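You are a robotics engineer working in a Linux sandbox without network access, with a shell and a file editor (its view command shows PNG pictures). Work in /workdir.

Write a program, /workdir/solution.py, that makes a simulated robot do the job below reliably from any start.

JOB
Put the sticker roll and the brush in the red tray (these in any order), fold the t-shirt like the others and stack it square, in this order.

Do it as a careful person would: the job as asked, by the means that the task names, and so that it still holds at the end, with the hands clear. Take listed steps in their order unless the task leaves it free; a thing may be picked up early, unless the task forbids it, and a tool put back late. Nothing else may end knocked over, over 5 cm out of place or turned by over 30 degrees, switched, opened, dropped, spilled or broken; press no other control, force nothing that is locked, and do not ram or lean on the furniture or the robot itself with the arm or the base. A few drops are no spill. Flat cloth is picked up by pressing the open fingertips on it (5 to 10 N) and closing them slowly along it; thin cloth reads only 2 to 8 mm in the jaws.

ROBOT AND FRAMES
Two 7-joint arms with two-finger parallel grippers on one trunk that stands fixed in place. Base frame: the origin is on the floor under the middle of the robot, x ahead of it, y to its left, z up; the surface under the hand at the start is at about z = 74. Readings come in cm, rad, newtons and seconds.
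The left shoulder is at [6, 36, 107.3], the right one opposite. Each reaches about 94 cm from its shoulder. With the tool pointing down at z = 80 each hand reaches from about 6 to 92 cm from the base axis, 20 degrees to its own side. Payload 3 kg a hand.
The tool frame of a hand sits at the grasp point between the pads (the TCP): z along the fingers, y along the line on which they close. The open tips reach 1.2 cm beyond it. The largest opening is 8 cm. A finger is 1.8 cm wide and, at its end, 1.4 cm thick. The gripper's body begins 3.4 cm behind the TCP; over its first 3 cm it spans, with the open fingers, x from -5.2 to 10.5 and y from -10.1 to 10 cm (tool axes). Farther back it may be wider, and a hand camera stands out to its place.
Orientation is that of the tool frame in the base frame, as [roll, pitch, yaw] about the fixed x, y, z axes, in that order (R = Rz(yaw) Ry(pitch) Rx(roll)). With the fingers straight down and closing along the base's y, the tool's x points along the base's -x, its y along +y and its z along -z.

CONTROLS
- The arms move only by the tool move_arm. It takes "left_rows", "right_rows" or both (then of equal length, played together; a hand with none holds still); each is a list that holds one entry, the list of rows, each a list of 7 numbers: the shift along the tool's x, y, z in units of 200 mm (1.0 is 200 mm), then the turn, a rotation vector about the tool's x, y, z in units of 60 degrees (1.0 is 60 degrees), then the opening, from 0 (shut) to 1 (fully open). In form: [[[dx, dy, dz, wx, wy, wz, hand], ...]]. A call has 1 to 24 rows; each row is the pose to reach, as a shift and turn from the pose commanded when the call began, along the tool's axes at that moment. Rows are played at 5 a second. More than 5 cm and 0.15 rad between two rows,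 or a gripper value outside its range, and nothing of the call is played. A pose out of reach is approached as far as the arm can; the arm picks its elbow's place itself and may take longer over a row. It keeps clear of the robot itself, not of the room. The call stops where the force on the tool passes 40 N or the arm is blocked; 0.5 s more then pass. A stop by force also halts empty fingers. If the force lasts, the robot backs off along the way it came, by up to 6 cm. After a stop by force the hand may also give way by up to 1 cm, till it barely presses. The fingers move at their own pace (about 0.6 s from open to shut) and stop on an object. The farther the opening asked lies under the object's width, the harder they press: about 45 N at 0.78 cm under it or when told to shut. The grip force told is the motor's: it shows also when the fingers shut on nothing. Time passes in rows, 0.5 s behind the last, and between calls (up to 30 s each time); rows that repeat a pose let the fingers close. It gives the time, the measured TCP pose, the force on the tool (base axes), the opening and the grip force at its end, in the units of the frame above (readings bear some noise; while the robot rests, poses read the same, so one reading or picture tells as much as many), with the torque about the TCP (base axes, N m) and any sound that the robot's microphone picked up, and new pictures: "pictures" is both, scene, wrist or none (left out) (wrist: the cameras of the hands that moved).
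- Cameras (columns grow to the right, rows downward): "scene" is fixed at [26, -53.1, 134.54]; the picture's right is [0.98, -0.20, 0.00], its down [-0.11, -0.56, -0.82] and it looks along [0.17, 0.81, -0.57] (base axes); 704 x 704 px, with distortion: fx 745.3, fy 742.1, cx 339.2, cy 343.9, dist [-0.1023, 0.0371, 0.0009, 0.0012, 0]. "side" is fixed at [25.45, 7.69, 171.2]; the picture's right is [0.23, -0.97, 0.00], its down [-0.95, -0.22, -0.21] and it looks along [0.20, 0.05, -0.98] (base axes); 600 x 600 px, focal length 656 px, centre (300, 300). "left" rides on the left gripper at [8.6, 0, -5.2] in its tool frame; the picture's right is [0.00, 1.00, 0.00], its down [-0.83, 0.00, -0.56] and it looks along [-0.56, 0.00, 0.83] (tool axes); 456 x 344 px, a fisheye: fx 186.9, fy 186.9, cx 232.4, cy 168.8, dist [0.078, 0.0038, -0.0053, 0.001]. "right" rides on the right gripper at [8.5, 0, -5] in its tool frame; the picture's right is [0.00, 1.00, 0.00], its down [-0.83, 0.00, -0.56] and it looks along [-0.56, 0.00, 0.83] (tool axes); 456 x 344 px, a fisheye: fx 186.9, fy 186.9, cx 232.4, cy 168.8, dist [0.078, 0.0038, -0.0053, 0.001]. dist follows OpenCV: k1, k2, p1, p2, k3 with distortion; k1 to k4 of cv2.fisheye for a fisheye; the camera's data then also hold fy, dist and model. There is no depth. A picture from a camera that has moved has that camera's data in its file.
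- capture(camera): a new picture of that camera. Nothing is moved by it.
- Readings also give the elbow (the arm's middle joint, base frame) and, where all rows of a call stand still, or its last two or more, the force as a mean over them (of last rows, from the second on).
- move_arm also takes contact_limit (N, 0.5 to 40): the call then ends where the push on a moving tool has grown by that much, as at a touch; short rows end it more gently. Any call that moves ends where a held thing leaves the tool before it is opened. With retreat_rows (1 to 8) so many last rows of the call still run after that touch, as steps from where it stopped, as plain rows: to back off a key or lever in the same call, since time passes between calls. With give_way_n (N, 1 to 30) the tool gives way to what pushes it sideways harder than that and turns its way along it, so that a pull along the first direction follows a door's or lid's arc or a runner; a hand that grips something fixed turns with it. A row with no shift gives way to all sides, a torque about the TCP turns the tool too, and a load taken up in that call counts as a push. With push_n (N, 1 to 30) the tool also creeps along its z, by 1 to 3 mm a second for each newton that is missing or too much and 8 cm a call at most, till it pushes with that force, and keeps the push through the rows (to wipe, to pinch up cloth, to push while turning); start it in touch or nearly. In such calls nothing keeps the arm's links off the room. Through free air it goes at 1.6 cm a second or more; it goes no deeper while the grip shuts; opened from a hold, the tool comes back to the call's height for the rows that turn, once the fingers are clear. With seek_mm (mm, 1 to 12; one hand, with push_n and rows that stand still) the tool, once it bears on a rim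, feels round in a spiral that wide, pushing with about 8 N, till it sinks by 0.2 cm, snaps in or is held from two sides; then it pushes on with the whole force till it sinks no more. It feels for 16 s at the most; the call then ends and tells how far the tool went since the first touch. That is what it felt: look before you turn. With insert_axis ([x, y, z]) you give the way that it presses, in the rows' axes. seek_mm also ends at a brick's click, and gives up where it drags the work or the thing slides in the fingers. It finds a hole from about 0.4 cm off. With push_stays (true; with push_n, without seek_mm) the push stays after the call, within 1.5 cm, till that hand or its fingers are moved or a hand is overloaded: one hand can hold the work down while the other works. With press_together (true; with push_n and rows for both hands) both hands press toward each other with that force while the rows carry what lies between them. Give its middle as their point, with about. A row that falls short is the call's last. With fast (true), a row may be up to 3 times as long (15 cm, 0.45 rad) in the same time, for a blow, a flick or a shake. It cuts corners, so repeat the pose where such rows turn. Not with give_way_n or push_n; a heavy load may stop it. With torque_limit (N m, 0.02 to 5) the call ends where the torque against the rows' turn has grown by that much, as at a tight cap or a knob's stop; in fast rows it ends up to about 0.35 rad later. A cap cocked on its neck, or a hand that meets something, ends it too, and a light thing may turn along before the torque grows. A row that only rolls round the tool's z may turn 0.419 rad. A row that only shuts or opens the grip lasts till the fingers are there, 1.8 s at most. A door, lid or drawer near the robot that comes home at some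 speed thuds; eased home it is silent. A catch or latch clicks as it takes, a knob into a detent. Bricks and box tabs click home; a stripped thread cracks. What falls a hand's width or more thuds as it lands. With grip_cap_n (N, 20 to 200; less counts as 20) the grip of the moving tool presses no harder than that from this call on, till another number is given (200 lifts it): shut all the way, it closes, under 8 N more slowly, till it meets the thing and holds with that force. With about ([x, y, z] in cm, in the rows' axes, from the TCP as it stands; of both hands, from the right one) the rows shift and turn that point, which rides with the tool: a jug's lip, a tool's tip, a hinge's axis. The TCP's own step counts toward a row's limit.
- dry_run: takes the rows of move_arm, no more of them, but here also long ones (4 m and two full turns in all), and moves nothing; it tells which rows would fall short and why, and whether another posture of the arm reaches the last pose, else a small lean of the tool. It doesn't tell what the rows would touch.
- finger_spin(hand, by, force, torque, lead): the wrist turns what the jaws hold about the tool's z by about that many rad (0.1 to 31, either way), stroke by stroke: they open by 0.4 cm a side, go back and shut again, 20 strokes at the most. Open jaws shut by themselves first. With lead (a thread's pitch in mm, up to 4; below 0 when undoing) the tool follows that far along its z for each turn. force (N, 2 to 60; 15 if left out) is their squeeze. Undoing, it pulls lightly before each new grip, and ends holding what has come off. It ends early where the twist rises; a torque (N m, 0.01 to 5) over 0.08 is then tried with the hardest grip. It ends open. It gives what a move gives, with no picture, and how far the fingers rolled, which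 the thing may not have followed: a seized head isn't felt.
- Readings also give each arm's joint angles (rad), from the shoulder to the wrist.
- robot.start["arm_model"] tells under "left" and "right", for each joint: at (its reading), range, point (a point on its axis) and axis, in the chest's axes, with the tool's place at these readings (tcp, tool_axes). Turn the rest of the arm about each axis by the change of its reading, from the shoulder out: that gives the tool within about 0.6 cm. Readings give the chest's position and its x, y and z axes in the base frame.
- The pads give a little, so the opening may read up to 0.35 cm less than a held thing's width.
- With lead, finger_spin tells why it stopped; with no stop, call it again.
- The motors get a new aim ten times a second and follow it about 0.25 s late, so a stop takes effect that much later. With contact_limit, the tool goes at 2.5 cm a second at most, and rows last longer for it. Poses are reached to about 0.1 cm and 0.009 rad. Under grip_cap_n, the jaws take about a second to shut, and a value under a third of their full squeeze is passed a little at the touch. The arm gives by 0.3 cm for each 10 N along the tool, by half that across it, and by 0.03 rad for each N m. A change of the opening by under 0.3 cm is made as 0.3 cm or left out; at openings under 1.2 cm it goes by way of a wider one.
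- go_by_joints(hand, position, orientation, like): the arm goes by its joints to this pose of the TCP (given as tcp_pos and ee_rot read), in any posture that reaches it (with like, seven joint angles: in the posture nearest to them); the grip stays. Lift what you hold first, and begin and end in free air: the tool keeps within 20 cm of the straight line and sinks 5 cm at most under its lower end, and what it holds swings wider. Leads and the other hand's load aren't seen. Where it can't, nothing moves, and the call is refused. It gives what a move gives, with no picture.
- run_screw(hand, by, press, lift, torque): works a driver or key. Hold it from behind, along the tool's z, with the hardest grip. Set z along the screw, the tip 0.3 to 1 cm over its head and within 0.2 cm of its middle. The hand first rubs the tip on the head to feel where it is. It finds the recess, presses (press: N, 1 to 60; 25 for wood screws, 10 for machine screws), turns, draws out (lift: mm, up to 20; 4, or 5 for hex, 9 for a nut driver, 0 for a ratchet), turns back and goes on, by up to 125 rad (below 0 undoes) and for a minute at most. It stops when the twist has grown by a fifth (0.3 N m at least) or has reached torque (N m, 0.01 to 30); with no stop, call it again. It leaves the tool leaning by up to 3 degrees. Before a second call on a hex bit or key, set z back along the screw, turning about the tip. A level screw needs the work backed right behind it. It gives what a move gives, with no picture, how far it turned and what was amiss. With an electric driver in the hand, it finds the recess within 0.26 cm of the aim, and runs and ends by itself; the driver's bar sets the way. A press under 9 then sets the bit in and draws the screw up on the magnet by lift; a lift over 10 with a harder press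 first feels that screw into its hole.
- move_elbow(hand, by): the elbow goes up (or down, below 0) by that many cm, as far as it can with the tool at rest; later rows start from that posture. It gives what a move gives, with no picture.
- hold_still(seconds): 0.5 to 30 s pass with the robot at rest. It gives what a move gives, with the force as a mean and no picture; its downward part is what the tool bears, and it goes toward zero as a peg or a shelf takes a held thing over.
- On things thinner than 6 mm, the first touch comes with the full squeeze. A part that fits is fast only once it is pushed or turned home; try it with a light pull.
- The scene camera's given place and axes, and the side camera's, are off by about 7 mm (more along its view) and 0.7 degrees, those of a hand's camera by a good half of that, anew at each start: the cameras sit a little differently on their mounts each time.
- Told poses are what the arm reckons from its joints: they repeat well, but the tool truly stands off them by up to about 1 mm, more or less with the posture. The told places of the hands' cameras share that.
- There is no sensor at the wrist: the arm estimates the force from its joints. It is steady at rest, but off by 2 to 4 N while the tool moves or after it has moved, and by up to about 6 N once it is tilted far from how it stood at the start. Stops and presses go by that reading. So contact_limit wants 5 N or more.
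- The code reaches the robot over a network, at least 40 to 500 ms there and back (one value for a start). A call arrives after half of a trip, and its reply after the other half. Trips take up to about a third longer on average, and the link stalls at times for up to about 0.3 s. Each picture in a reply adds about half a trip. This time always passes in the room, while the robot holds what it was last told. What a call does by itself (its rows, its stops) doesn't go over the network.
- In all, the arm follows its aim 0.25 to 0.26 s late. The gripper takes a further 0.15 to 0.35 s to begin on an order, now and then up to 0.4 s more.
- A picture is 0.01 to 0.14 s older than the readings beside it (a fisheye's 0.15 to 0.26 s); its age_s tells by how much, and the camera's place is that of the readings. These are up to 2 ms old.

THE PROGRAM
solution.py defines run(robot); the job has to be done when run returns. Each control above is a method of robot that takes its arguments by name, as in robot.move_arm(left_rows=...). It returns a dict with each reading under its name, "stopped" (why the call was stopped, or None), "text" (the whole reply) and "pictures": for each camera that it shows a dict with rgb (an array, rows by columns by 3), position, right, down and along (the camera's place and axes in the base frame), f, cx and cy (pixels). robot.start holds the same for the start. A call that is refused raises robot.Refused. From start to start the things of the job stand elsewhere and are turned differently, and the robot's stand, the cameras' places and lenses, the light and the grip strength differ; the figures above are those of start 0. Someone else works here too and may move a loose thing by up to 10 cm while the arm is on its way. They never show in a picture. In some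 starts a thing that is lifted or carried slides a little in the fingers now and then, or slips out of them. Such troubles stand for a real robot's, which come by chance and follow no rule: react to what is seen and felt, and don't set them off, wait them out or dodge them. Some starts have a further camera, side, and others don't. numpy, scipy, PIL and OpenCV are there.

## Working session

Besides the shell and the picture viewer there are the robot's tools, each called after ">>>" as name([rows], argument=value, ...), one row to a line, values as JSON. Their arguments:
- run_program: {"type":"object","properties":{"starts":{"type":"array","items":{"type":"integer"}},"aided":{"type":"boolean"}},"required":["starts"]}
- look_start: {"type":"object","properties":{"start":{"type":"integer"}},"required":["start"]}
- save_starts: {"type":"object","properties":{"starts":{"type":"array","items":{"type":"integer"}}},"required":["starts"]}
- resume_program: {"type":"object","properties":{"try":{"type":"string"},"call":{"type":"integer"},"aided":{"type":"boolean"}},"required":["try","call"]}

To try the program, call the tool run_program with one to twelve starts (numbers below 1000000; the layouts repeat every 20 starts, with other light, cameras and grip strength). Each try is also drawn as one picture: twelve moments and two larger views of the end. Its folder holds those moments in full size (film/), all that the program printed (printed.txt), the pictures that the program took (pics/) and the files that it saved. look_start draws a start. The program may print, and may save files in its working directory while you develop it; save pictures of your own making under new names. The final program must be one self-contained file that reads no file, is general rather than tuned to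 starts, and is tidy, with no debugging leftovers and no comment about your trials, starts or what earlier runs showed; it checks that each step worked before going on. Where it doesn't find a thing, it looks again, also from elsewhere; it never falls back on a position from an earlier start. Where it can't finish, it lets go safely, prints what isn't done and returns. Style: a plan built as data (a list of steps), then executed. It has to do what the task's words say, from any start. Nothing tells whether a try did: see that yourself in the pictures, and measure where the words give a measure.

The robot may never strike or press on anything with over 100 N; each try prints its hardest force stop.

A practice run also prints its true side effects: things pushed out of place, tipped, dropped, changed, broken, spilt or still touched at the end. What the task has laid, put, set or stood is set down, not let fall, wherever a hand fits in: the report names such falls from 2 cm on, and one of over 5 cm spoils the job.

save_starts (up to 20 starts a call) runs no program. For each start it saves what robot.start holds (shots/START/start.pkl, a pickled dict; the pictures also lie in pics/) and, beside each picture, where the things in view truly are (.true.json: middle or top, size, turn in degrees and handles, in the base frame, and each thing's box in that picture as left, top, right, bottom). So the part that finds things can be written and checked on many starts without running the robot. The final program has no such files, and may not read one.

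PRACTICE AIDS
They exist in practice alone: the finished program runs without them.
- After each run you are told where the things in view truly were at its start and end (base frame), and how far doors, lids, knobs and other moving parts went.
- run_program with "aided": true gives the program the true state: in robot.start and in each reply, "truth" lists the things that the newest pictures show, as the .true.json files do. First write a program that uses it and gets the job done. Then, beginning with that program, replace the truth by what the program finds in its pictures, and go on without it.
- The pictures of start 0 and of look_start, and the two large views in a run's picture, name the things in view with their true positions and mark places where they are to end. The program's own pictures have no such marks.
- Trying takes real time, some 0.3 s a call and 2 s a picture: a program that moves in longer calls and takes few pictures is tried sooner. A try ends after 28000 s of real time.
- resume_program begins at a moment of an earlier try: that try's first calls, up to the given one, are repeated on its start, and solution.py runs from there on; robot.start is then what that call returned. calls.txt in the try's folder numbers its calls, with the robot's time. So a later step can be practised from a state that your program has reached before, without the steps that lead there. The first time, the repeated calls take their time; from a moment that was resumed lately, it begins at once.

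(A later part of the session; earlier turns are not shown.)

View /workdir/v/a.jpg

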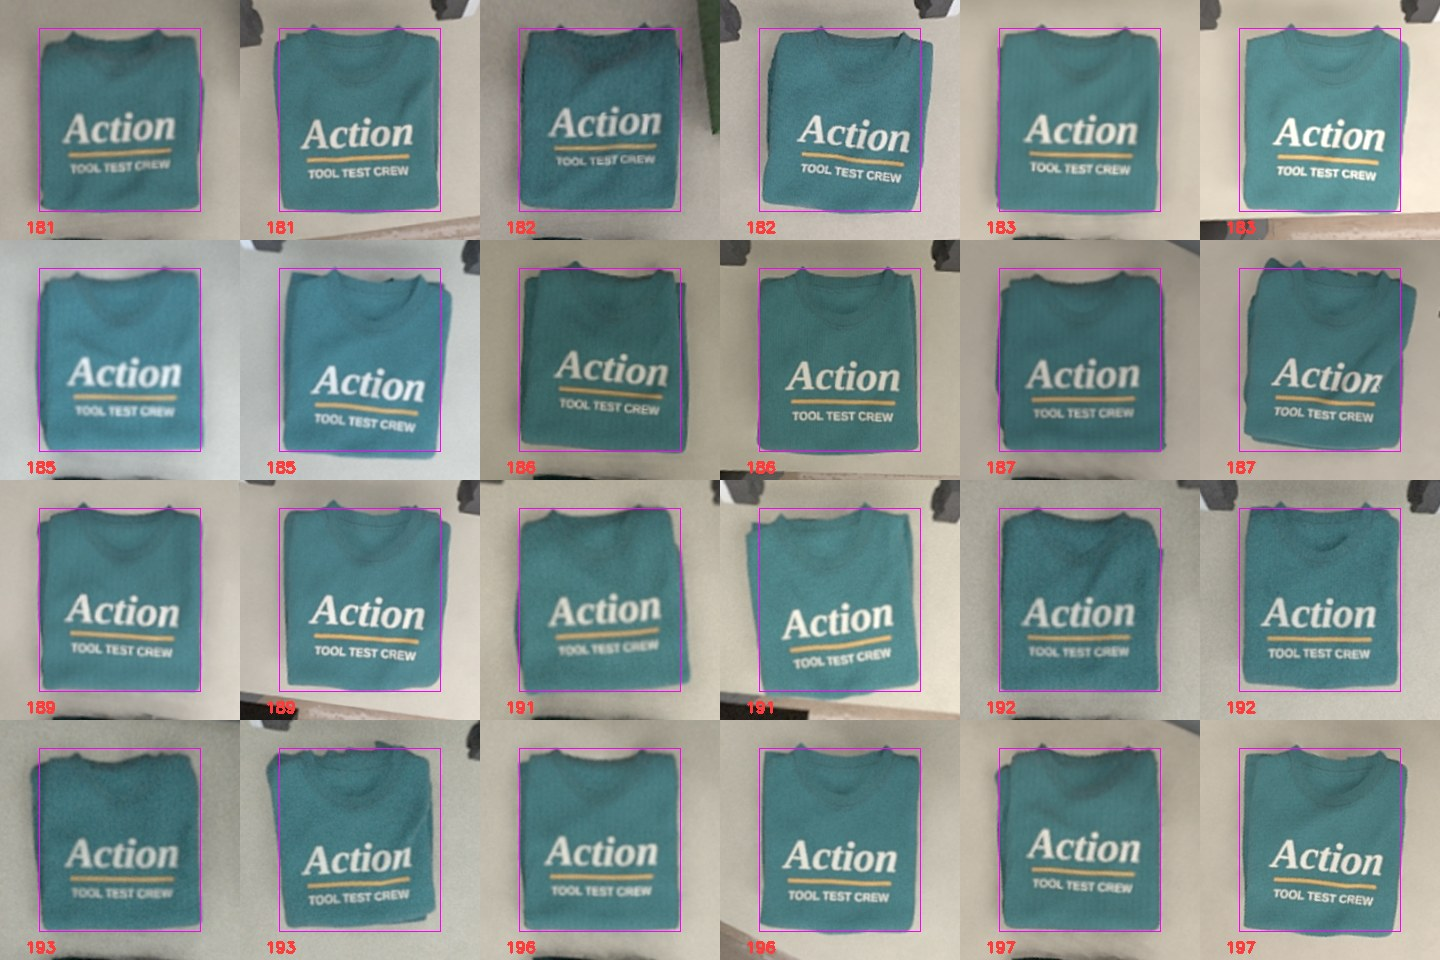

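```bash
cd /workdir; cat build.sh; wc -l src/*.py; cat src/a_geometry.py src/b_vision.py
```

```text
#!/bin/bash
cd /workdir; cat src/[a-g]_*.py "$@" > solution.py
   99 src/a_geometry.py
  170 src/b_vision.py
   86 src/c_cloth_vision.py
  160 src/d_motion.py
  213 src/e_tray.py
  355 src/f_cloth.py
   81 src/g_plan.py
 1164 total
"""Put the sticker roll and the brush in the red tray, then fold the t-shirt and stack it.

Lengths are in cm and angles in degrees, in the robot's base frame. Everything is
found with the hand cameras. The job is the list PLAN at the end of this file.
"""
from collections import namedtuple

import cv2
import numpy as np
from scipy.optimize import least_squares
from scipy.spatial import cKDTree
from scipy.spatial.transform import Rotation

HANDS = ("left", "right")
SHOULDER = {"left": np.array([6.0, 36.0]), "right": np.array([6.0, -36.0])}
WRIST = {"left": -60.0, "right": 60.0}     # the middle of each wrist's range of yaw
NEAR, FAR = 31.5, 75.5                     # reach from a shoulder with the fingers straight down
CAMERA = np.array([8.5, 0.0, -5.1])        # a hand camera's place in the tool frame
LEFT, RIGHT = 1, -1
UP = np.array([0.0, 0.0, 1.0])
TABLE = 74.0          # height of the table top
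CLOTH = TABLE + 0.3   # height of the edge of flat cloth
PILE = TABLE + 4.0    # height of the top of the pile
CLEAR = TABLE + 16.0  # fingertips at this height clear the things on the table
TIP = 1.2             # the fingertips reach this far beyond the TCP
OPEN = 8.0            # largest opening of a gripper
PIXELS = 6.0          # pixels per cm in a top view


class Failed(Exception):
    """A step could not be done."""


# ---------------------------------------------------------------- geometry

def unit(angle):
    return np.stack([np.cos(np.radians(angle)), np.sin(np.radians(angle))], -1)


def heading(way):
    return float(np.degrees(np.arctan2(way[1], way[0])))


def nearest(angle, to, period=360.0):
    """The angle that is equal to `angle` modulo `period` and lies nearest to `to`."""
    return to + (angle - to + period / 2) % period - period / 2


def distance(a, b):
    return float(np.linalg.norm(np.asarray(a)[:2] - np.asarray(b)[:2]))


def level(way):
    return np.array([way[0], way[1], 0.0])


def turn(axis, angle):
    return Rotation.from_rotvec(np.radians(angle) * np.asarray(axis, float)).as_matrix()


def area(outline):
    return cv2.contourArea(outline.astype("f4"))


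def middle(outline):
    m = cv2.moments(outline.astype("f4"))
    return np.array([m["m10"], m["m01"]]) / m["m00"]


def grid(us, vs):
    return np.stack(np.meshgrid(us, vs), -1).reshape(-1, 2)


class Frame:
    """Level axes: u runs along `angle`, v to the left of it. `size` is that of the thing it sits in."""

    def __init__(self, origin, angle, size=(0.0, 0.0)):
        self.origin, self.angle, self.size = np.array(origin, float), float(angle), np.array(size, float)
        self.axes = np.array([unit(angle), unit(angle + 90)])

    def local(self, points):
        return (np.asarray(points, float)[..., :2] - self.origin) @ self.axes.T

    def world(self, points):
        return self.origin + np.asarray(points, float) @ self.axes

    def outside(self, points):
        """How far points lie outside the thing's rectangle; below zero inside it."""
        over = abs(self.local(points)) - self.size / 2
        return np.linalg.norm(np.maximum(over, 0), axis=-1) + np.minimum(over.max(-1), 0)


def rectangle(points, along=None):
    """The smallest rectangle round the points, with u along its long side or nearest to `along`."""
    centre, (a, b), angle = cv2.minAreaRect(points.astype("f4"))
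    angle = nearest(angle + 90 * (b > a), 0, 180) if along is None else nearest(angle, along, 90)
    return Frame(centre, angle, np.ptp(Frame(centre, angle).local(points), axis=0))


# ---------------------------------------------------------------- seeing

def camera_axes(picture):
    return np.array([picture["right"], picture["down"], picture["along"]], float)


def remounted(picture, error):
    """The picture, its camera shifted by error[:3] and turned by error[3:] in the camera's own axes."""
    axes = camera_axes(picture)
    right, down, along = Rotation.from_rotvec(error[3:], degrees=True).as_matrix().T @ axes
    return dict(picture, position=picture["position"] + error[:3] @ axes, right=right, down=down, along=along)


def fisheye(picture, points):
    """Pixel columns and rows of points, and their angles off the optical axis in rad."""
    x, y, z = np.moveaxis((points - picture["position"]) @ camera_axes(picture).T, -1, 0)
    radius = np.hypot(x, y) + 1e-9
    off = np.arctan2(radius, z)
    gain = off * np.polyval([*picture["dist"][3::-1], 1.0], off ** 2) / radius
    return picture["cx"] + picture["f"] * x * gain, picture["cy"] + picture["fy"] * y * gain, off


def square(size):
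    return np.ones((size, size), "u1")


def opened(mask, size=3):
    return cv2.morphologyEx(mask.astype("u1"), cv2.MORPH_OPEN, square(size)) > 0


def grown(mask, size):
    return cv2.dilate(mask.astype("u1"), square(size)) > 0


class TopView:
    """A hand camera's picture, drawn to scale from above for things at height z.

    Its colours are relative to those of the table, which is (1, 1, 1).
    """

    def __init__(self, picture, z, reach=50.0):
        self.eye = np.asarray(picture["position"], float)
        self.corner = self.eye[:2] - reach
        steps = np.arange(0, 2 * reach, 1 / PIXELS)
        self.xy = self.corner + np.stack(np.meshgrid(steps, steps), -1)
        col, row, off = fisheye(picture, np.dstack([self.xy, np.full(self.xy.shape[:2], z)]))
        height, width = picture["rgb"].shape[:2]
        self.seen = (off < 1.1) & (col > 1) & (col < width - 2) & (row > 1) & (row < 0.85 * height)
        self.clear = self.seen & (row < 0.6 * height)    # the fingers never show here
        smooth = cv2.GaussianBlur(picture["rgb"].astype("f4"), (0, 0), 0.6)
        rgb = cv2.remap(smooth, col.astype("f4"), row.astype("f4"), cv2.INTER_LINEAR)
        pale = self.clear & (np.ptp(rgb, axis=2) < 0.3 * rgb.max(2)) & (off < 0.9)
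        pale &= rgb.max(2) > 0.6 * np.percentile(rgb.max(2)[pale], 80)
        self.r, self.g, self.b = np.moveaxis(rgb / np.median(rgb[pale], axis=0) + 1e-3, -1, 0).copy()

    def table(self):
        high, low = np.maximum.reduce([self.r, self.g, self.b]), np.minimum.reduce([self.r, self.g, self.b])
        return self.seen & (low > 0.3) & (high < 1.22 * low)

    def teal(self):
        cold = np.minimum(self.g, self.b)
        core = opened(self.seen & (cold - self.r > 0.14 * (cold + self.r) + 0.01))
        darker = self.r < 0.4 * cv2.erode(self.r, square(11)) + 0.6 * cv2.dilate(self.r, square(11))
        return core | (darker & grown(core, 5) & self.seen)

    def red(self):
        return opened(self.seen & (self.r > 1.7 * self.g) & (self.g < 1.3 * self.b + 0.03) & (self.r > 0.15))

    def brown(self):
        r, g, b = (cv2.blur(colour, (3, 3)) for colour in (self.r, self.g, self.b))
        return opened(self.seen & (r > 1.08 * g) & (g > 1.05 * b) & (r > 1.2 * b) & (r < 1.52 * g) & (r > 0.25), 5)

    def yellow(self):
        return self.seen & (self.g > 2.0 * self.b) & (self.r > self.g) & (self.r < 1.7 * self.g) & (self.g > 0.2)

    def dark(self):
        return opened(self.seen & (np.maximum.reduce([self.r, self.g, self.b]) < 0.35) & ~self.teal())

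    def sample(self, image, points):
        col, row = np.moveaxis(np.round((points - self.corner) * PIXELS).astype(int), -1, 0)
        return image[np.clip(row, 0, len(image) - 1), np.clip(col, 0, len(image) - 1)]

    def outlines(self, mask, least):
        """Outlines of the patches in the mask that cover at least so many square cm, largest first."""
        found = cv2.findContours(opened(mask).astype("u1"), cv2.RETR_EXTERNAL, cv2.CHAIN_APPROX_NONE)[0]
        found = [self.corner + contour[:, 0] / PIXELS for contour in found]
        return sorted((outline for outline in found if area(outline) > least), key=area, reverse=True)

    def inside(self, outline, margin=0.0):
        mask = np.zeros(self.seen.shape, "u1")
        cv2.fillPoly(mask, [np.round((outline - self.corner) * PIXELS).astype("i4")], 1)
        return cv2.erode(mask, square(1 + 2 * round(margin * PIXELS))) > 0


def mount_error(pictures):
    """How a camera sits off its told place: what makes its pictures of the flat shirt agree."""
    edges = []
    for picture in pictures:
        view = TopView(picture, CLOTH)
        for outline in view.outlines(view.teal(), 650)[:1]:
            along = np.roll(outline, -5, 0) - np.roll(outline, 5, 0)
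            normal = along[:, ::-1] * [-1, 1] / (np.linalg.norm(along, axis=1, keepdims=True) + 1e-9)
            smooth = np.mean([np.roll(outline, k, 0) for k in range(-2, 3)], axis=0)
            keep = view.sample(view.table() & view.clear, outline + 0.9 * normal)
            rays = (np.c_[smooth, np.full(len(smooth), CLOTH)] - view.eye) @ camera_axes(picture).T
            edges.append((picture, rays[keep][::2], normal[keep][::2]))

    def on_table(error):
        places = []
        for picture, rays, _ in edges:
            moved = remounted(picture, error)
            ways = rays @ camera_axes(moved)
            places.append((moved["position"] + ways * (CLOTH - moved["position"][2]) / ways[:, 2:])[:, :2])
        return places

    error = np.zeros(6)
    for within in (2.5, 1.2, 0.6):
        places, pairs = on_table(error), []
        for i in range(len(edges)):
            for j in range(i):
                gap, match = cKDTree(places[j]).query(places[i])
                good = (gap < within) & (np.sum(edges[i][2] * edges[j][2][match], axis=1) > 0.9)
                pairs.append((i, np.flatnonzero(good), j, match[good]))

        def misfit(guess):
            at = on_table(guess)
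            gaps = [np.sum((at[i][a] - at[j][b]) * edges[j][2][b], axis=1) for i, a, j, b in pairs]
            return np.concatenate([*gaps, 0.8 * guess])

        error = least_squares(misfit, error, loss="soft_l1", f_scale=0.25).x
    return error


def find_tray(picture):
    view = TopView(picture, TABLE + 3.0)
    for outline in view.outlines(view.red(), 120):
        tray = rectangle(outline)
        whole = view.sample(view.seen, tray.world(tray.local(outline) * 1.1)).all()
        if whole and 15 < tray.size[0] < 22 and 10 < tray.size[1] < 16 and area(outline) > 0.8 * tray.size.prod():
            yield tray


def find_brush(picture):
    """The brush is a brown block with table, tray or cloth all round it. Tipped over, it shows red bristles."""
    view = TopView(picture, TABLE + 1.6)
    wood, red = view.brown() & ~grown(opened(view.yellow()), 3), view.red()
    ground = view.table() | grown(red, 5) | view.teal()
    tipped = [outline for outline in view.outlines(grown(wood | red, 3), 12) if wood[view.inside(outline)].any()]
    for outline in view.outlines(wood, 14) + tipped + view.outlines(wood & grown(red, 19), 6):
        brush = rectangle(outline)
        length, width = brush.size
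        around = brush.world(unit(np.arange(0, 360, 10)) * (brush.size * 0.6 + 1.0))
        if 6.5 < length < 11.5 and 1.0 < width < 5.5 and view.sample(ground, around).mean() > 0.65:
            yield brush


def find_roll(picture):
    """The roll is a white ring round a dark hole."""
    view = TopView(picture, TABLE + 3.0)
    pale = cv2.GaussianBlur(np.minimum.reduce([view.r, view.g, view.b]) * view.seen, (0, 0), 1.0)
    shifts = np.round(1.9 * PIXELS * unit(np.arange(0, 360, 30))).astype(int)
    ring = np.min([np.roll(pale, shift, (0, 1)) for shift in shifts], axis=0)
    hole = cv2.dilate(pale, cv2.getStructuringElement(cv2.MORPH_ELLIPSE, (7, 7)))
    score = np.where(ring > 0.6, (ring - hole) / (ring + 1e-3), 0)
    if score.max() > 0.3:
        near = np.linalg.norm(view.xy - view.xy.reshape(-1, 2)[score.argmax()], axis=2) < 1.9
        darkness = np.maximum(0.8 * np.percentile(pale[near], 80) - pale[near], 0).clip(0, 0.25)
        yield Frame(np.average(view.xy[near], axis=0, weights=darkness), 0)
```

```bash
cd /workdir; cat src/c_cloth_vision.py src/d_motion.py
```

```text
def find_obstacles(pictures):
    """Points at the feet of tall dark things: large dark patches that no picture shows as table."""
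    views = [TopView(picture, TABLE) for picture in pictures]
    points = [np.zeros((0, 2))]
    for view in views:
        points += [outline[::3] for outline in view.outlines(view.dark() & view.clear, 60)]
    points = np.vstack(points)
    for view in views:
        points = points[~view.sample(~grown(~view.table(), 9), points)]
    return points


def find_cloth(picture, near, z=CLOTH):
    """The outline of the piece of cloth that lies at this place."""
    view = TopView(picture, z)
    outlines = [outline for outline in view.outlines(view.teal(), 250) if distance(middle(outline), near) < 18]
    return min(outlines, key=lambda outline: distance(middle(outline), near), default=None)


def find_pile(picture, shirt):
    """The pile of folded shirts, with u toward their collars: the print lies at the other end."""
    view = TopView(picture, PILE - 0.5)
    for outline in view.outlines(view.teal(), 300):
        pile = rectangle(outline)
        ink = view.xy[view.inside(outline, 0.7) & ~view.teal()]
        if area(outline) < 700 and pile.size[0] < 30 and len(ink) > 100 and distance(pile.origin, shirt) > 15:
            return rectangle(outline, heading(pile.origin - ink.mean(0)))
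    return None


def cloth_frame(outline, toward):
    """A frame with its origin in the middle of the straight end (hem or fold) and u toward the collar."""
    hull = cv2.approxPolyDP(cv2.convexHull(outline.astype("f4")), 0.5, True)[:, 0].astype(float)
    sides = np.roll(hull, -1, 0) - hull
    centres, inward = hull + sides / 2, sides[:, ::-1] * [-1, 1]
    inward *= np.sign(np.sum(inward * (middle(outline) - centres), axis=1, keepdims=True))
    end = np.argmax(inward @ unit(toward))
    cloth = Frame(centres[end], nearest(heading(inward[end]), toward))
    for _ in range(3):
        u, v = cloth.local(outline).T
        across = (v[u < 6].max() + v[u < 6].min()) / 2
        flanks = [(u > 3) & (u < min(24, u.max() - 6)) & (side * (v - across) > 4) for side in (LEFT, RIGHT)]
        if min(flank.sum() for flank in flanks) < 30:
            raise Failed("the shirt has no straight sides")
        left, right = (np.polyfit(u[flank], v[flank], 1) for flank in flanks)
        slope, width = (left[0] + right[0]) / 2, np.polyval(left - right, 8)
        if abs(left[0] - right[0]) > 0.14:    # one side is askew: go by the one that is square to the end
            slope = min(left[0], right[0], key=abs)
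        offset = np.polyval(left + right, 8) / 2 - 8 * slope
        start = np.median(u[(u < 4) & (abs(v - offset) < width / 2 - 1.5)])
        angle = cloth.angle + np.degrees(np.arctan(slope))
        cloth = Frame(cloth.world([start, offset]), angle, (u.max() - start, width))
    return cloth


def find_cuff(points, beyond):
    """The two corners of the opening of a sleeve that lies beyond this v; None if there is none."""
    points = points[(points[:, 0] > 20) & (points[:, 1] > beyond)]
    if len(points) < 40:
        return None
    return points[np.argmax(points @ unit(160))], points[np.argmax(points @ unit(80))]


def find_print(picture, outline, z):
    """The orange line on a folded shirt's chest, with u toward the collar: the line lies nearer to the fold."""
    view = TopView(picture, z)
    inside = view.inside(outline, 0.7)
    line = view.xy[inside & (view.r > 1.3 * view.b) & (view.r > view.g)]
    letters = view.xy[inside & (view.r > 0.5) & (view.r < 1.15 * view.b)]
    if len(line) < 40 or len(letters) < 40:
        return None
    across = heading(cv2.fitLine(line.astype("f4"), cv2.DIST_HUBER, 0, 0.01, 0.01)[:2, 0])
    return Frame(line.mean(0), nearest(across + 90, heading(middle(outline) - line.mean(0)), 180))


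def creased_area(picture, outline, z):
    """How many square cm of the plain cloth inside the outline are sharply shaded."""
    view = TopView(picture, z)
    shade = np.log(view.g + view.b)
    ink = grown(view.r > 1.6 * np.median(view.r[view.inside(outline)]), 7)
    plain = (view.inside(outline, 1.2) & ~ink).astype("f4")
    fine, coarse = (cv2.GaussianBlur(shade * plain, (0, 0), blur) / (cv2.GaussianBlur(plain, (0, 0), blur) + 1e-6)
                    for blur in (1.5, 9.0))
    return np.sum(plain * (abs(fine - coarse) > 0.07)) / PIXELS ** 2


# ---------------------------------------------------------------- moving

Pose = namedtuple("Pose", "position rotation opening", defaults=(None, None, None))   # None: as before


def tool(yaw, pitch=0.0):
    """Fingers down, closing across the direction `yaw`; the camera stands out against that direction."""
    return turn(UP, yaw) @ turn([0, 1, 0], pitch) @ np.diag([-1.0, 1.0, -1.0])


def yaw_of(hand, rotation):
    return nearest(heading(rotation[:, 1]) - 90, WRIST[hand])


def tips_at(hand, xy, z, rotation, opening=None):
    """The pose that puts the fingertips there, leaning where the place is very far or very near."""
    way = np.asarray(xy) - SHOULDER[hand]
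    reach = np.linalg.norm(way)
    lean = np.clip(3.0 * (reach - FAR), 0, 25) - np.clip(2.4 * (NEAR - reach), 0, 20)
    axis = np.cross(level(way / reach), UP)
    share = axis @ rotation[:, 1]
    if abs(share) > 0.5:    # leaning about the closing line keeps both fingertips level
        axis, lean = rotation[:, 1], np.clip(lean / share, -30, 30)
    rotation = turn(axis, lean) @ rotation
    return Pose(np.array([*xy, z]) - TIP * rotation[:, 2], rotation, opening)


def eye_at(hand, xy, z, yaw=0.0):
    """The pose in which the hand's camera looks down on that place, from as nearly above it as the arm allows."""
    way = np.asarray(xy, float) - SHOULDER[hand]
    place = SHOULDER[hand] + unit(heading(way)) * np.clip(np.linalg.norm(way), 35, 64)
    beyond = max(0, (xy - place) @ unit(yaw))
    rotation = tool(yaw, 28 - heading([z - TABLE, beyond]))
    return Pose(np.array([*place, z]) - rotation @ CAMERA, rotation, OPEN)


def split(hand, pose):
    """A pose as seven numbers that can be blended without taking the wrist past its stop."""
    yaw = yaw_of(hand, pose.rotation)
    lean = Rotation.from_matrix(tool(yaw).T @ pose.rotation).as_rotvec()
    return np.array([*pose.position, np.radians(yaw), *lean, pose.opening])


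def joined(numbers):
    rotation = tool(np.degrees(numbers[3])) @ Rotation.from_rotvec(numbers[4:7]).as_matrix()
    return Pose(numbers[:3], rotation, numbers[7])


class Arms:
    """The robot's controls, in terms of poses in the base frame."""

    def __init__(self, robot):
        self.robot, self.reading = robot, dict(robot.start)
        self.opening = {hand: OPEN for hand in HANDS}
        self.mount = {hand: np.zeros(6) for hand in HANDS}

    def pose(self, hand):
        rotation = Rotation.from_euler("xyz", self.reading[hand + "_ee_rot"]).as_matrix()
        return Pose(np.array(self.reading[hand + "_tcp_pos"], float), rotation, self.opening[hand])

    def tips(self, hand):
        pose = self.pose(hand)
        return pose.position + TIP * pose.rotation[:, 2]

    def width(self, hand):
        return self.reading[hand + "_gripper_width"]

    def shifted(self, hand, by, opening=None):
        return Pose(self.pose(hand).position + by, None, opening)

    def picture(self, hand):
        return remounted(self.robot.capture(camera=hand)["pictures"][hand], self.mount[hand])

    def play(self, poses, **options):
        """One call of move_arm, with a row for each pose. Returns why it was stopped, if it was."""
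        for hand, way in poses.items():
            here, axes, _ = self.pose(hand)
            options[hand + "_rows"] = [[np.r_[axes.T @ (pose.position - here) / 20,
                                              Rotation.from_matrix(axes.T @ pose.rotation).as_rotvec() * 3 / np.pi,
                                              np.clip(pose.opening / OPEN, 0, 1)].tolist() for pose in way]]
        self.reading.update(self.robot.move_arm(**options))
        self.opening.update({hand: way[-1].opening for hand, way in poses.items()})
        return self.reading["stopped"]

    def rows(self, ways, step):
        """The ways of the hands, played together, in steps short enough for a row."""
        last = {hand: self.pose(hand) for hand in ways}
        rows = {hand: [] for hand in ways}
        for k in range(max(map(len, ways.values()))):
            legs = {}
            for hand, way in ways.items():
                goal = Pose(*(old if new is None else new for old, new in zip(last[hand], way[min(k, len(way) - 1)])))
                legs[hand] = split(hand, last[hand]), split(hand, goal) - split(hand, last[hand])
                last[hand] = goal
            count = max(max(np.linalg.norm(change[:3]) / step, (abs(change[3]) + np.linalg.norm(change[4:7])) / 0.145)
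                        for _, change in legs.values())
            count = max(1, int(np.ceil(count - 0.02)))
            for hand, (start, change) in legs.items():
                rows[hand] += [joined(start + change * (n + 1) / count) for n in range(count)]
        return rows

    def move(self, ways, step=4.5, **options):
        """Take each hand through its poses. With a contact limit, tell whether there was a contact."""
        ways = {hand: way if isinstance(way, list) else [way] for hand, way in ways.items()}
        for _ in range(12):
            rows = self.rows(ways, step)
            turned = np.max([[abs(yaw_of(hand, pose.rotation) - yaw_of(hand, way[0].rotation)) for pose in way]
                             for hand, way in rows.items()], axis=0)
            count = min(24, int(np.sum(np.maximum.accumulate(turned) < 150)))
            stopped = self.play({hand: way[:count] for hand, way in rows.items()}, **options)
            if stopped and "contact_limit" in options:
                return True
            if stopped:
                raise Failed(f"the arm was stopped ({stopped})")
            ways = {hand: way[count:] for hand, way in rows.items()}
            if not any(ways.values()):
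                return False
        raise Failed("the arm does not get there")

    def reach(self, ways, step=4.5):
        """Move, and make sure that the hands have arrived."""
        goals = {hand: way[-1] if isinstance(way, list) else way for hand, way in ways.items()}
        for attempt in (ways, goals):
            self.move(attempt, step)
            if all(np.linalg.norm(self.pose(hand).position - goal.position) < 1.0 for hand, goal in goals.items()):
                return
        raise Failed("a hand does not reach its place")

    def part(self):
        """If the hands stand close together, lift them and take each to its own side."""
        if distance(self.tips("left"), self.tips("right")) < 36:
            lifts = {hand: UP * max(0, CLEAR - self.tips(hand)[2]) for hand in HANDS}
            self.move({hand: [self.shifted(hand, lifts[hand]), self.shifted(hand, lifts[hand] + [0, 11 * side, 0])]
                       for hand, side in zip(HANDS, (LEFT, RIGHT))})

    def travel(self, goals):
        """Go to poses by way of a height at which the hands clear everything low."""
        ways = {}
        for hand, goal in goals.items():
            tips = self.tips(hand)
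            upright = tool(yaw_of(hand, self.pose(hand).rotation))
            rise = tips_at(hand, tips[:2], CLEAR, upright) if tips[2] < CLEAR - 1 else Pose()
            above = goal._replace(position=goal.position + UP * max(0, CLEAR + TIP - goal.position[2]))
            ways[hand] = [rise, above, goal]
        self.move(ways)
        for hand in goals:
            self.raise_elbow(hand)

    def raise_elbow(self, hand):
        """Keep the elbow over the line from shoulder to wrist, clear of the walls and the other arm."""
        position, rotation, _ = self.pose(hand)
        arm = Frame(SHOULDER[hand], heading((position - 21 * rotation[:, 2])[:2] - SHOULDER[hand]))
        if abs(arm.local(self.reading[hand + "_elbow"])[1]) > 6:
            self.reading.update(self.robot.move_elbow(hand=hand, by=10))

    def look(self, hand, xy, z, yaw=0.0, **others):
        self.travel({hand: eye_at(hand, xy, z, yaw), **others})
        return self.picture(hand)
```

```bash
cd /workdir; cat src/e_tray.py src/g_plan.py; cat dev/var.py
```

```text
# ---------------------------------------------------------------- the survey

class Job:
    """What has been found out so far."""

    def __init__(self, robot):
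        self.arms = Arms(robot)
        self.places = {}          # where the tray and the small things were last seen
        self.obstacles = None
        self.front = None         # what shows nearer to the robot than this is the floor
        self.shirt = None         # the frame of the shirt as it lies now
        self.outline = None       # its outline
        self.flat = None          # the length and width of its body before folding
        self.pile = None


def survey(job):
    """Look over the table with both hands, which also tells how their cameras are mounted."""
    arms, pictures = job.arms, {hand: [] for hand in HANDS}
    arms.mount = {hand: np.zeros(6) for hand in HANDS}
    for lookouts in SURVEY:
        arms.travel({hand: eye_at(hand, *lookouts[hand]) for hand in HANDS})
        for hand in HANDS:
            pictures[hand].append(arms.picture(hand))
    for hand in HANDS:
        arms.mount[hand] = mount_error(pictures[hand])
        pictures[hand] = [remounted(picture, arms.mount[hand]) for picture in pictures[hand]]
    view = TopView(pictures["right"][-1], CLOTH)
    outlines = view.outlines(view.teal(), 1000)
    if not outlines:
        raise Failed("no shirt lies spread on the table")
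    job.shirt = cloth_frame(outlines[0], 0)
    job.flat = job.shirt.size
    job.front = job.shirt.origin[0] - 3
    for picture in reversed(pictures["left"]):
        note_things(job, picture)
    obstacles = find_obstacles(pictures["left"])
    job.obstacles = obstacles[obstacles[:, 0] > job.front + 6]
    job.pile = next(filter(None, (find_pile(picture, middle(outlines[0])) for picture in pictures["right"])), None)
    arms.travel({"right": PARK["right"]})


# ---------------------------------------------------------------- the tray

FINDERS = {"tray": find_tray, "brush": find_brush, "roll": find_roll}
SIZES = {"tray": (17.0, 12.0), "brush": (8.5, 3.4), "roll": (5.2, 5.2)}
GRASP = TABLE + 0.8       # height of the fingertips on a thing that stands on the table
FLOOR = 0.4               # the tray's floor lies this far over the table
CARRY = 6.0               # a thing carried this high clears the tray's rim even if it sags in the fingers
HAND_SHAPE = np.vstack([grid(np.linspace(-3.3, 3.3, 3), np.linspace(-10.1, 10.1, 11)),
                        grid(np.linspace(-12.0, 5.2, 9), np.linspace(-3.5, 3.5, 3))])


def see_thing(job, name, picture):
    places = (place for place in FINDERS[name](picture) if place.origin[0] > job.front)
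    return next((Frame(place.origin, place.angle, SIZES[name]) for place in places), None)


def note_things(job, picture):
    """Return the names of the things in view. Keep the places of those seen from above, new or moved."""
    found = {name: place for name in FINDERS for place in [see_thing(job, name, picture)] if place}
    for name, place in found.items():
        moved = name not in job.places or distance(place.origin, job.places[name].origin) > 1.8
        if moved or distance(place.origin, picture["position"]) < 10:
            job.places[name] = place
    return set(found)


def locate(job, name):
    """Find a thing and measure it from straight above."""
    arms, lookouts = job.arms, [(job.shirt.world(beside), z, yaw) for beside, z, yaw in SEARCH]
    known = name in job.places
    for _ in range(len(lookouts) + 4):
        if known:
            expected = job.places[name].origin
            known = name in note_things(job, arms.look("left", expected, 102))
            if known and distance(job.places[name].origin, expected) < 3.0:
                return job.places[name]
        elif lookouts:
            known = name in note_things(job, arms.look("left", *lookouts.pop(0)))
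    raise Failed(f"the {name} is not to be seen")


def gap_to(job, name, points):
    """How far the points keep from a thing, which may be round."""
    place = job.places[name]
    if name == "roll":
        return np.linalg.norm(points - place.origin, axis=1).min() - place.size[0] / 2
    return place.outside(points).min()


def contour(name, place):
    if name == "roll":
        return place.origin + unit(np.arange(0, 360, 20)) * place.size[0] / 2
    return place.world(grid(np.linspace(-0.5, 0.5, 7), (-0.5, 0.5)) * place.size)


def fingers(jaws, opening):
    """The corners of both fingers, up to the height of the things on the table."""
    inner, outer = opening / 2, opening / 2 + 2.1
    return jaws.world(grid((-0.9, 0.9), (-outer, -inner, inner, outer)))


def in_tray(job, name):
    return job.places["tray"].outside(contour(name, job.places[name])).max() < -0.2


def plan_grasp(job, name, opening):
    """Where the jaws go: across the thing and near its middle, with room for the fingers and the hand."""
    place = job.places[name]
    if name == "roll":
        options = [(place.origin, yaw, 0.0) for yaw in range(-130, 51, 10)]
    else:
        options = [(place.world([slide, 0]), nearest(place.angle + way, WRIST["left"]) + twist,
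                    0.3 * abs(slide) + 0.05 * abs(twist))
                   for way in (0, 180) for slide in (0, -1.2, 1.2, -2.4, 2.4) for twist in (0, -7, 7, -14, 14)]
    tall = cKDTree(job.obstacles) if len(job.obstacles) else None

    def cost(option):
        jaws = Frame(*option[:2])
        tips = fingers(jaws, opening)
        gaps = [gap_to(job, other, tips) for other in job.places if other not in (name, "tray")]
        gaps.append(abs(job.places["tray"].outside(tips)).min())
        room = tall.query(jaws.world(HAND_SHAPE))[0].min() if tall else np.inf
        wrist = abs(jaws.angle + 40)
        return option[2] + 2 * max(0, 1.2 - min(gaps)) + 2 * max(0, 2.5 - room) + 0.002 * wrist + max(0, wrist - 125)

    return Frame(*min(options, key=cost)[:2])


def plan_slot(job, name, jaws):
    """Where the jaws set the thing down: at one end of the tray, leaving the other end to the other thing."""
    tray, held = job.places["tray"], job.places[name]
    others = [other for other in job.places if other not in (name, "tray") and in_tray(job, other)]
    offset = [jaws.local(held.origin)[0], 0]
    turns = range(0, 360, 15) if name == "roll" else (90, 270)
    shifts = np.linspace(-4, 4, 17) if others else (-3.1, 3.1)
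    options = [Frame(tray.world([u, 0]), nearest(tray.angle + angle, WRIST["left"]), held.size)
               for u in shifts for angle in turns]

    def grip(slot):
        return Frame(slot.world(np.negative(offset)), slot.angle)

    def cost(slot):
        points = np.vstack([contour(name, slot), fingers(grip(slot), held.size[1] + 1.0)])
        gap = min([-0.6 - tray.outside(points).max()] + [gap_to(job, other, points) for other in others])
        near = max(0, NEAR - distance(slot.origin, SHOULDER["left"]))
        return -min(gap, 1.2) + 0.02 * near + 0.001 * abs(slot.angle - jaws.angle) + max(0, abs(slot.angle + 40) - 110)

    return grip(min(options, key=cost))


def jaws_at(jaws, z, opening=None):
    return tips_at("left", jaws.origin, z, tool(jaws.angle), opening)


def holds(job):
    return job.arms.width("left") > 1.5


def pick_up(job, name):
    """Grasp the thing, following it if it is moved meanwhile. Returns the frame of the jaws."""
    arms, opening = job.arms, min(OPEN, SIZES[name][1] + 3.0)
    for attempt in range(4):
        place, jaws = job.places[name], plan_grasp(job, name, opening)
        (arms.travel if attempt == 0 else arms.reach)({"left": jaws_at(jaws, TABLE + 9, opening)})
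        seen = see_thing(job, name, arms.picture("left"))
        if seen is None:
            raise Failed(f"the {name} is no longer under the hand")
        if distance(seen.origin, place.origin) < 0.9 and abs(nearest(seen.angle - place.angle, 0, 180)) < 12:
            break
        job.places[name] = seen
    else:
        raise Failed(f"the {name} does not stay in one place")
    height = GRASP + FLOOR * (job.places["tray"].outside(place.origin) < 0)
    arms.reach({"left": jaws_at(jaws, TABLE + 4.2)})
    if arms.move({"left": jaws_at(jaws, height)}, step=0.4, contact_limit=7):
        raise Failed("the fingers meet something on their way down")
    arms.move({"left": [Pose(opening=width) for width in np.linspace(opening, SIZES[name][1] - 0.6, 6)]
               + [Pose(opening=0.0)] * 3})
    if not holds(job):
        raise Failed(f"the {name} is not in the fingers")
    return jaws


def lower(job, jaws, floor):
    """Lower the thing till it bears on something. Returns how much earlier than expected that was."""
    overs = (*np.arange(CARRY - 1.6, 0.9, -0.4), *np.arange(0.8, -0.5, -0.2))
    job.arms.move({"left": [jaws_at(jaws, GRASP + floor + over) for over in overs]}, contact_limit=6)
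    return job.arms.tips("left")[2] - GRASP - floor


def put_in_tray(job, name):
    """Carry the thing into the tray. If something is in its way there, put it back to start afresh."""
    arms, jaws = job.arms, pick_up(job, name)
    slot = plan_slot(job, name, jaws)
    try:
        arms.reach({"left": [jaws_at(jaws, GRASP + CARRY), jaws_at(slot, GRASP + CARRY)]}, step=2.5)
        if holds(job) and lower(job, slot, FLOOR) > 1.7 and holds(job):
            arms.reach({"left": [jaws_at(slot, GRASP + CARRY), jaws_at(jaws, GRASP + CARRY)]}, step=2.5)
            lower(job, jaws, 0.0)
    finally:
        job.places[name] = Frame(arms.tips("left")[:2], 0, SIZES[name])
    arms.move({"left": [arms.shifted("left", 0.1 * UP)] + [Pose(opening=max(arms.width("left"), 2.4) + 1.2)] * 5})
    arms.move({"left": arms.shifted("left", 6 * UP)}, step=2.0)


def lies_in_tray(job, name):
    locate(job, "tray")
    locate(job, name)
    return in_tray(job, name)


# ---------------------------------------------------------------- the plan

# Places and turns from which the hand cameras look: (x, y), z and yaw.
SURVEY = [{"left": ((58, 20), 120, 0), "right": ((52, -48), 118, 0)},
          {"left": ((44, 12), 108, -100), "right": ((46, -36), 112, 120)},
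          {"left": ((40, 20), 104, 0), "right": ((57, -20), 120, 0)}]
# The same for a search beside the shirt, the places being in the shirt's frame.
SEARCH = [((22, 40), 114, 0), ((16, 48), 106, -60), ((34, 34), 108, 0), ((30, 50), 108, 0), ((14, 22), 108, 0)]
PILE_SEARCH = [(46, -36), (46, -50), (60, -42)]
PARK = {"left": tips_at("left", (50, 21), TABLE + 23, tool(-30), OPEN),
        "right": tips_at("right", (46, -38), TABLE + 26, tool(0), OPEN)}


def clear_hands(job):
    job.arms.travel(PARK)


def give_up(arms):
    """Lower whatever the hands hold till it rests, let go and lift the hands."""
    for hand in HANDS:
        try:
            if arms.opening[hand] == 0 and arms.width(hand) > HELD:
                down = arms.shifted(hand, UP * min(0, GRASP - arms.tips(hand)[2]))
                arms.move({hand: down}, step=0.5, contact_limit=6)
                arms.move({hand: [Pose(opening=min(OPEN, arms.width(hand) + 2))] * 5})
            arms.move({hand: arms.shifted(hand, UP * max(0, CLEAR - arms.tips(hand)[2]))})
            arms.raise_elbow(hand)
        except (Failed, arms.robot.Refused) as trouble:
            print(f"The {hand} hand could not be freed: {trouble}")
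    try:
        arms.part()
    except (Failed, arms.robot.Refused) as trouble:
        print(f"The hands could not be parted: {trouble}")


# A step acts till its check passes, so many times at most. A step without a check verifies itself.
# If a step that is not vital stays unfinished, the plan goes on.
Step = namedtuple("Step", "name action check arguments tries vital", defaults=(None, (), 3, True))
PLAN = [
    Step("look over the table", survey),
    Step("put the brush in the tray", put_in_tray, lies_in_tray, ("brush",), tries=7),
    Step("put the sticker roll in the tray", put_in_tray, lies_in_tray, ("roll",), tries=7),
    Step("fold the left side in", fold_side, side_is_in, (LEFT,)),
    Step("fold the right side in", fold_side, side_is_in, (RIGHT,)),
    Step("bring the hem within reach", slide_away, hem_is_in_reach, vital=False),
    Step("fold the shirt in half", fold_in_half, is_halved),
    Step("turn it face up", turn_over, is_face_up),
    Step("measure the pile", see_pile),
    Step("line the shirt up behind the pile", line_up, is_lined_up, vital=False),
    Step("draw it onto the pile", stack, is_stacked),
    Step("smooth it", smooth, tries=2, vital=False),
    Step("have it lie square", check_stack, tries=1, vital=False),
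    Step("clear the hands", clear_hands),
]


def carry_out(job, step):
    """Tell whether the step got done."""
    for attempt in range(step.tries + 1):
        try:
            if step.check and step.check(job, *step.arguments):
                return True
            if attempt < step.tries:
                step.action(job, *step.arguments)
                if not step.check:
                    return True
        except Exception as trouble:    # a refusal or a senseless picture also spoils only this try
            print(f"Trying to {step.name}: {trouble}")
            give_up(job.arms)
    return False


def run(robot):
    job, undone = Job(robot), []
    for index, step in enumerate(PLAN):
        if not carry_out(job, step):
            undone += PLAN[index:] if step.vital else [step]
            if step.vital:
                give_up(job.arms)
                break
    print("Not done: " + "; ".join(step.name for step in undone) if undone else "Done")
VAR = {k: dict(FLIPIN=[2.4, 3.4][i % 2], LOW=[2.4, 3.0][i // 2 % 2]) for i, k in enumerate([1, 2, 3, 5, 6, 7, 9, 11, 12, 13, 16, 17])}
```

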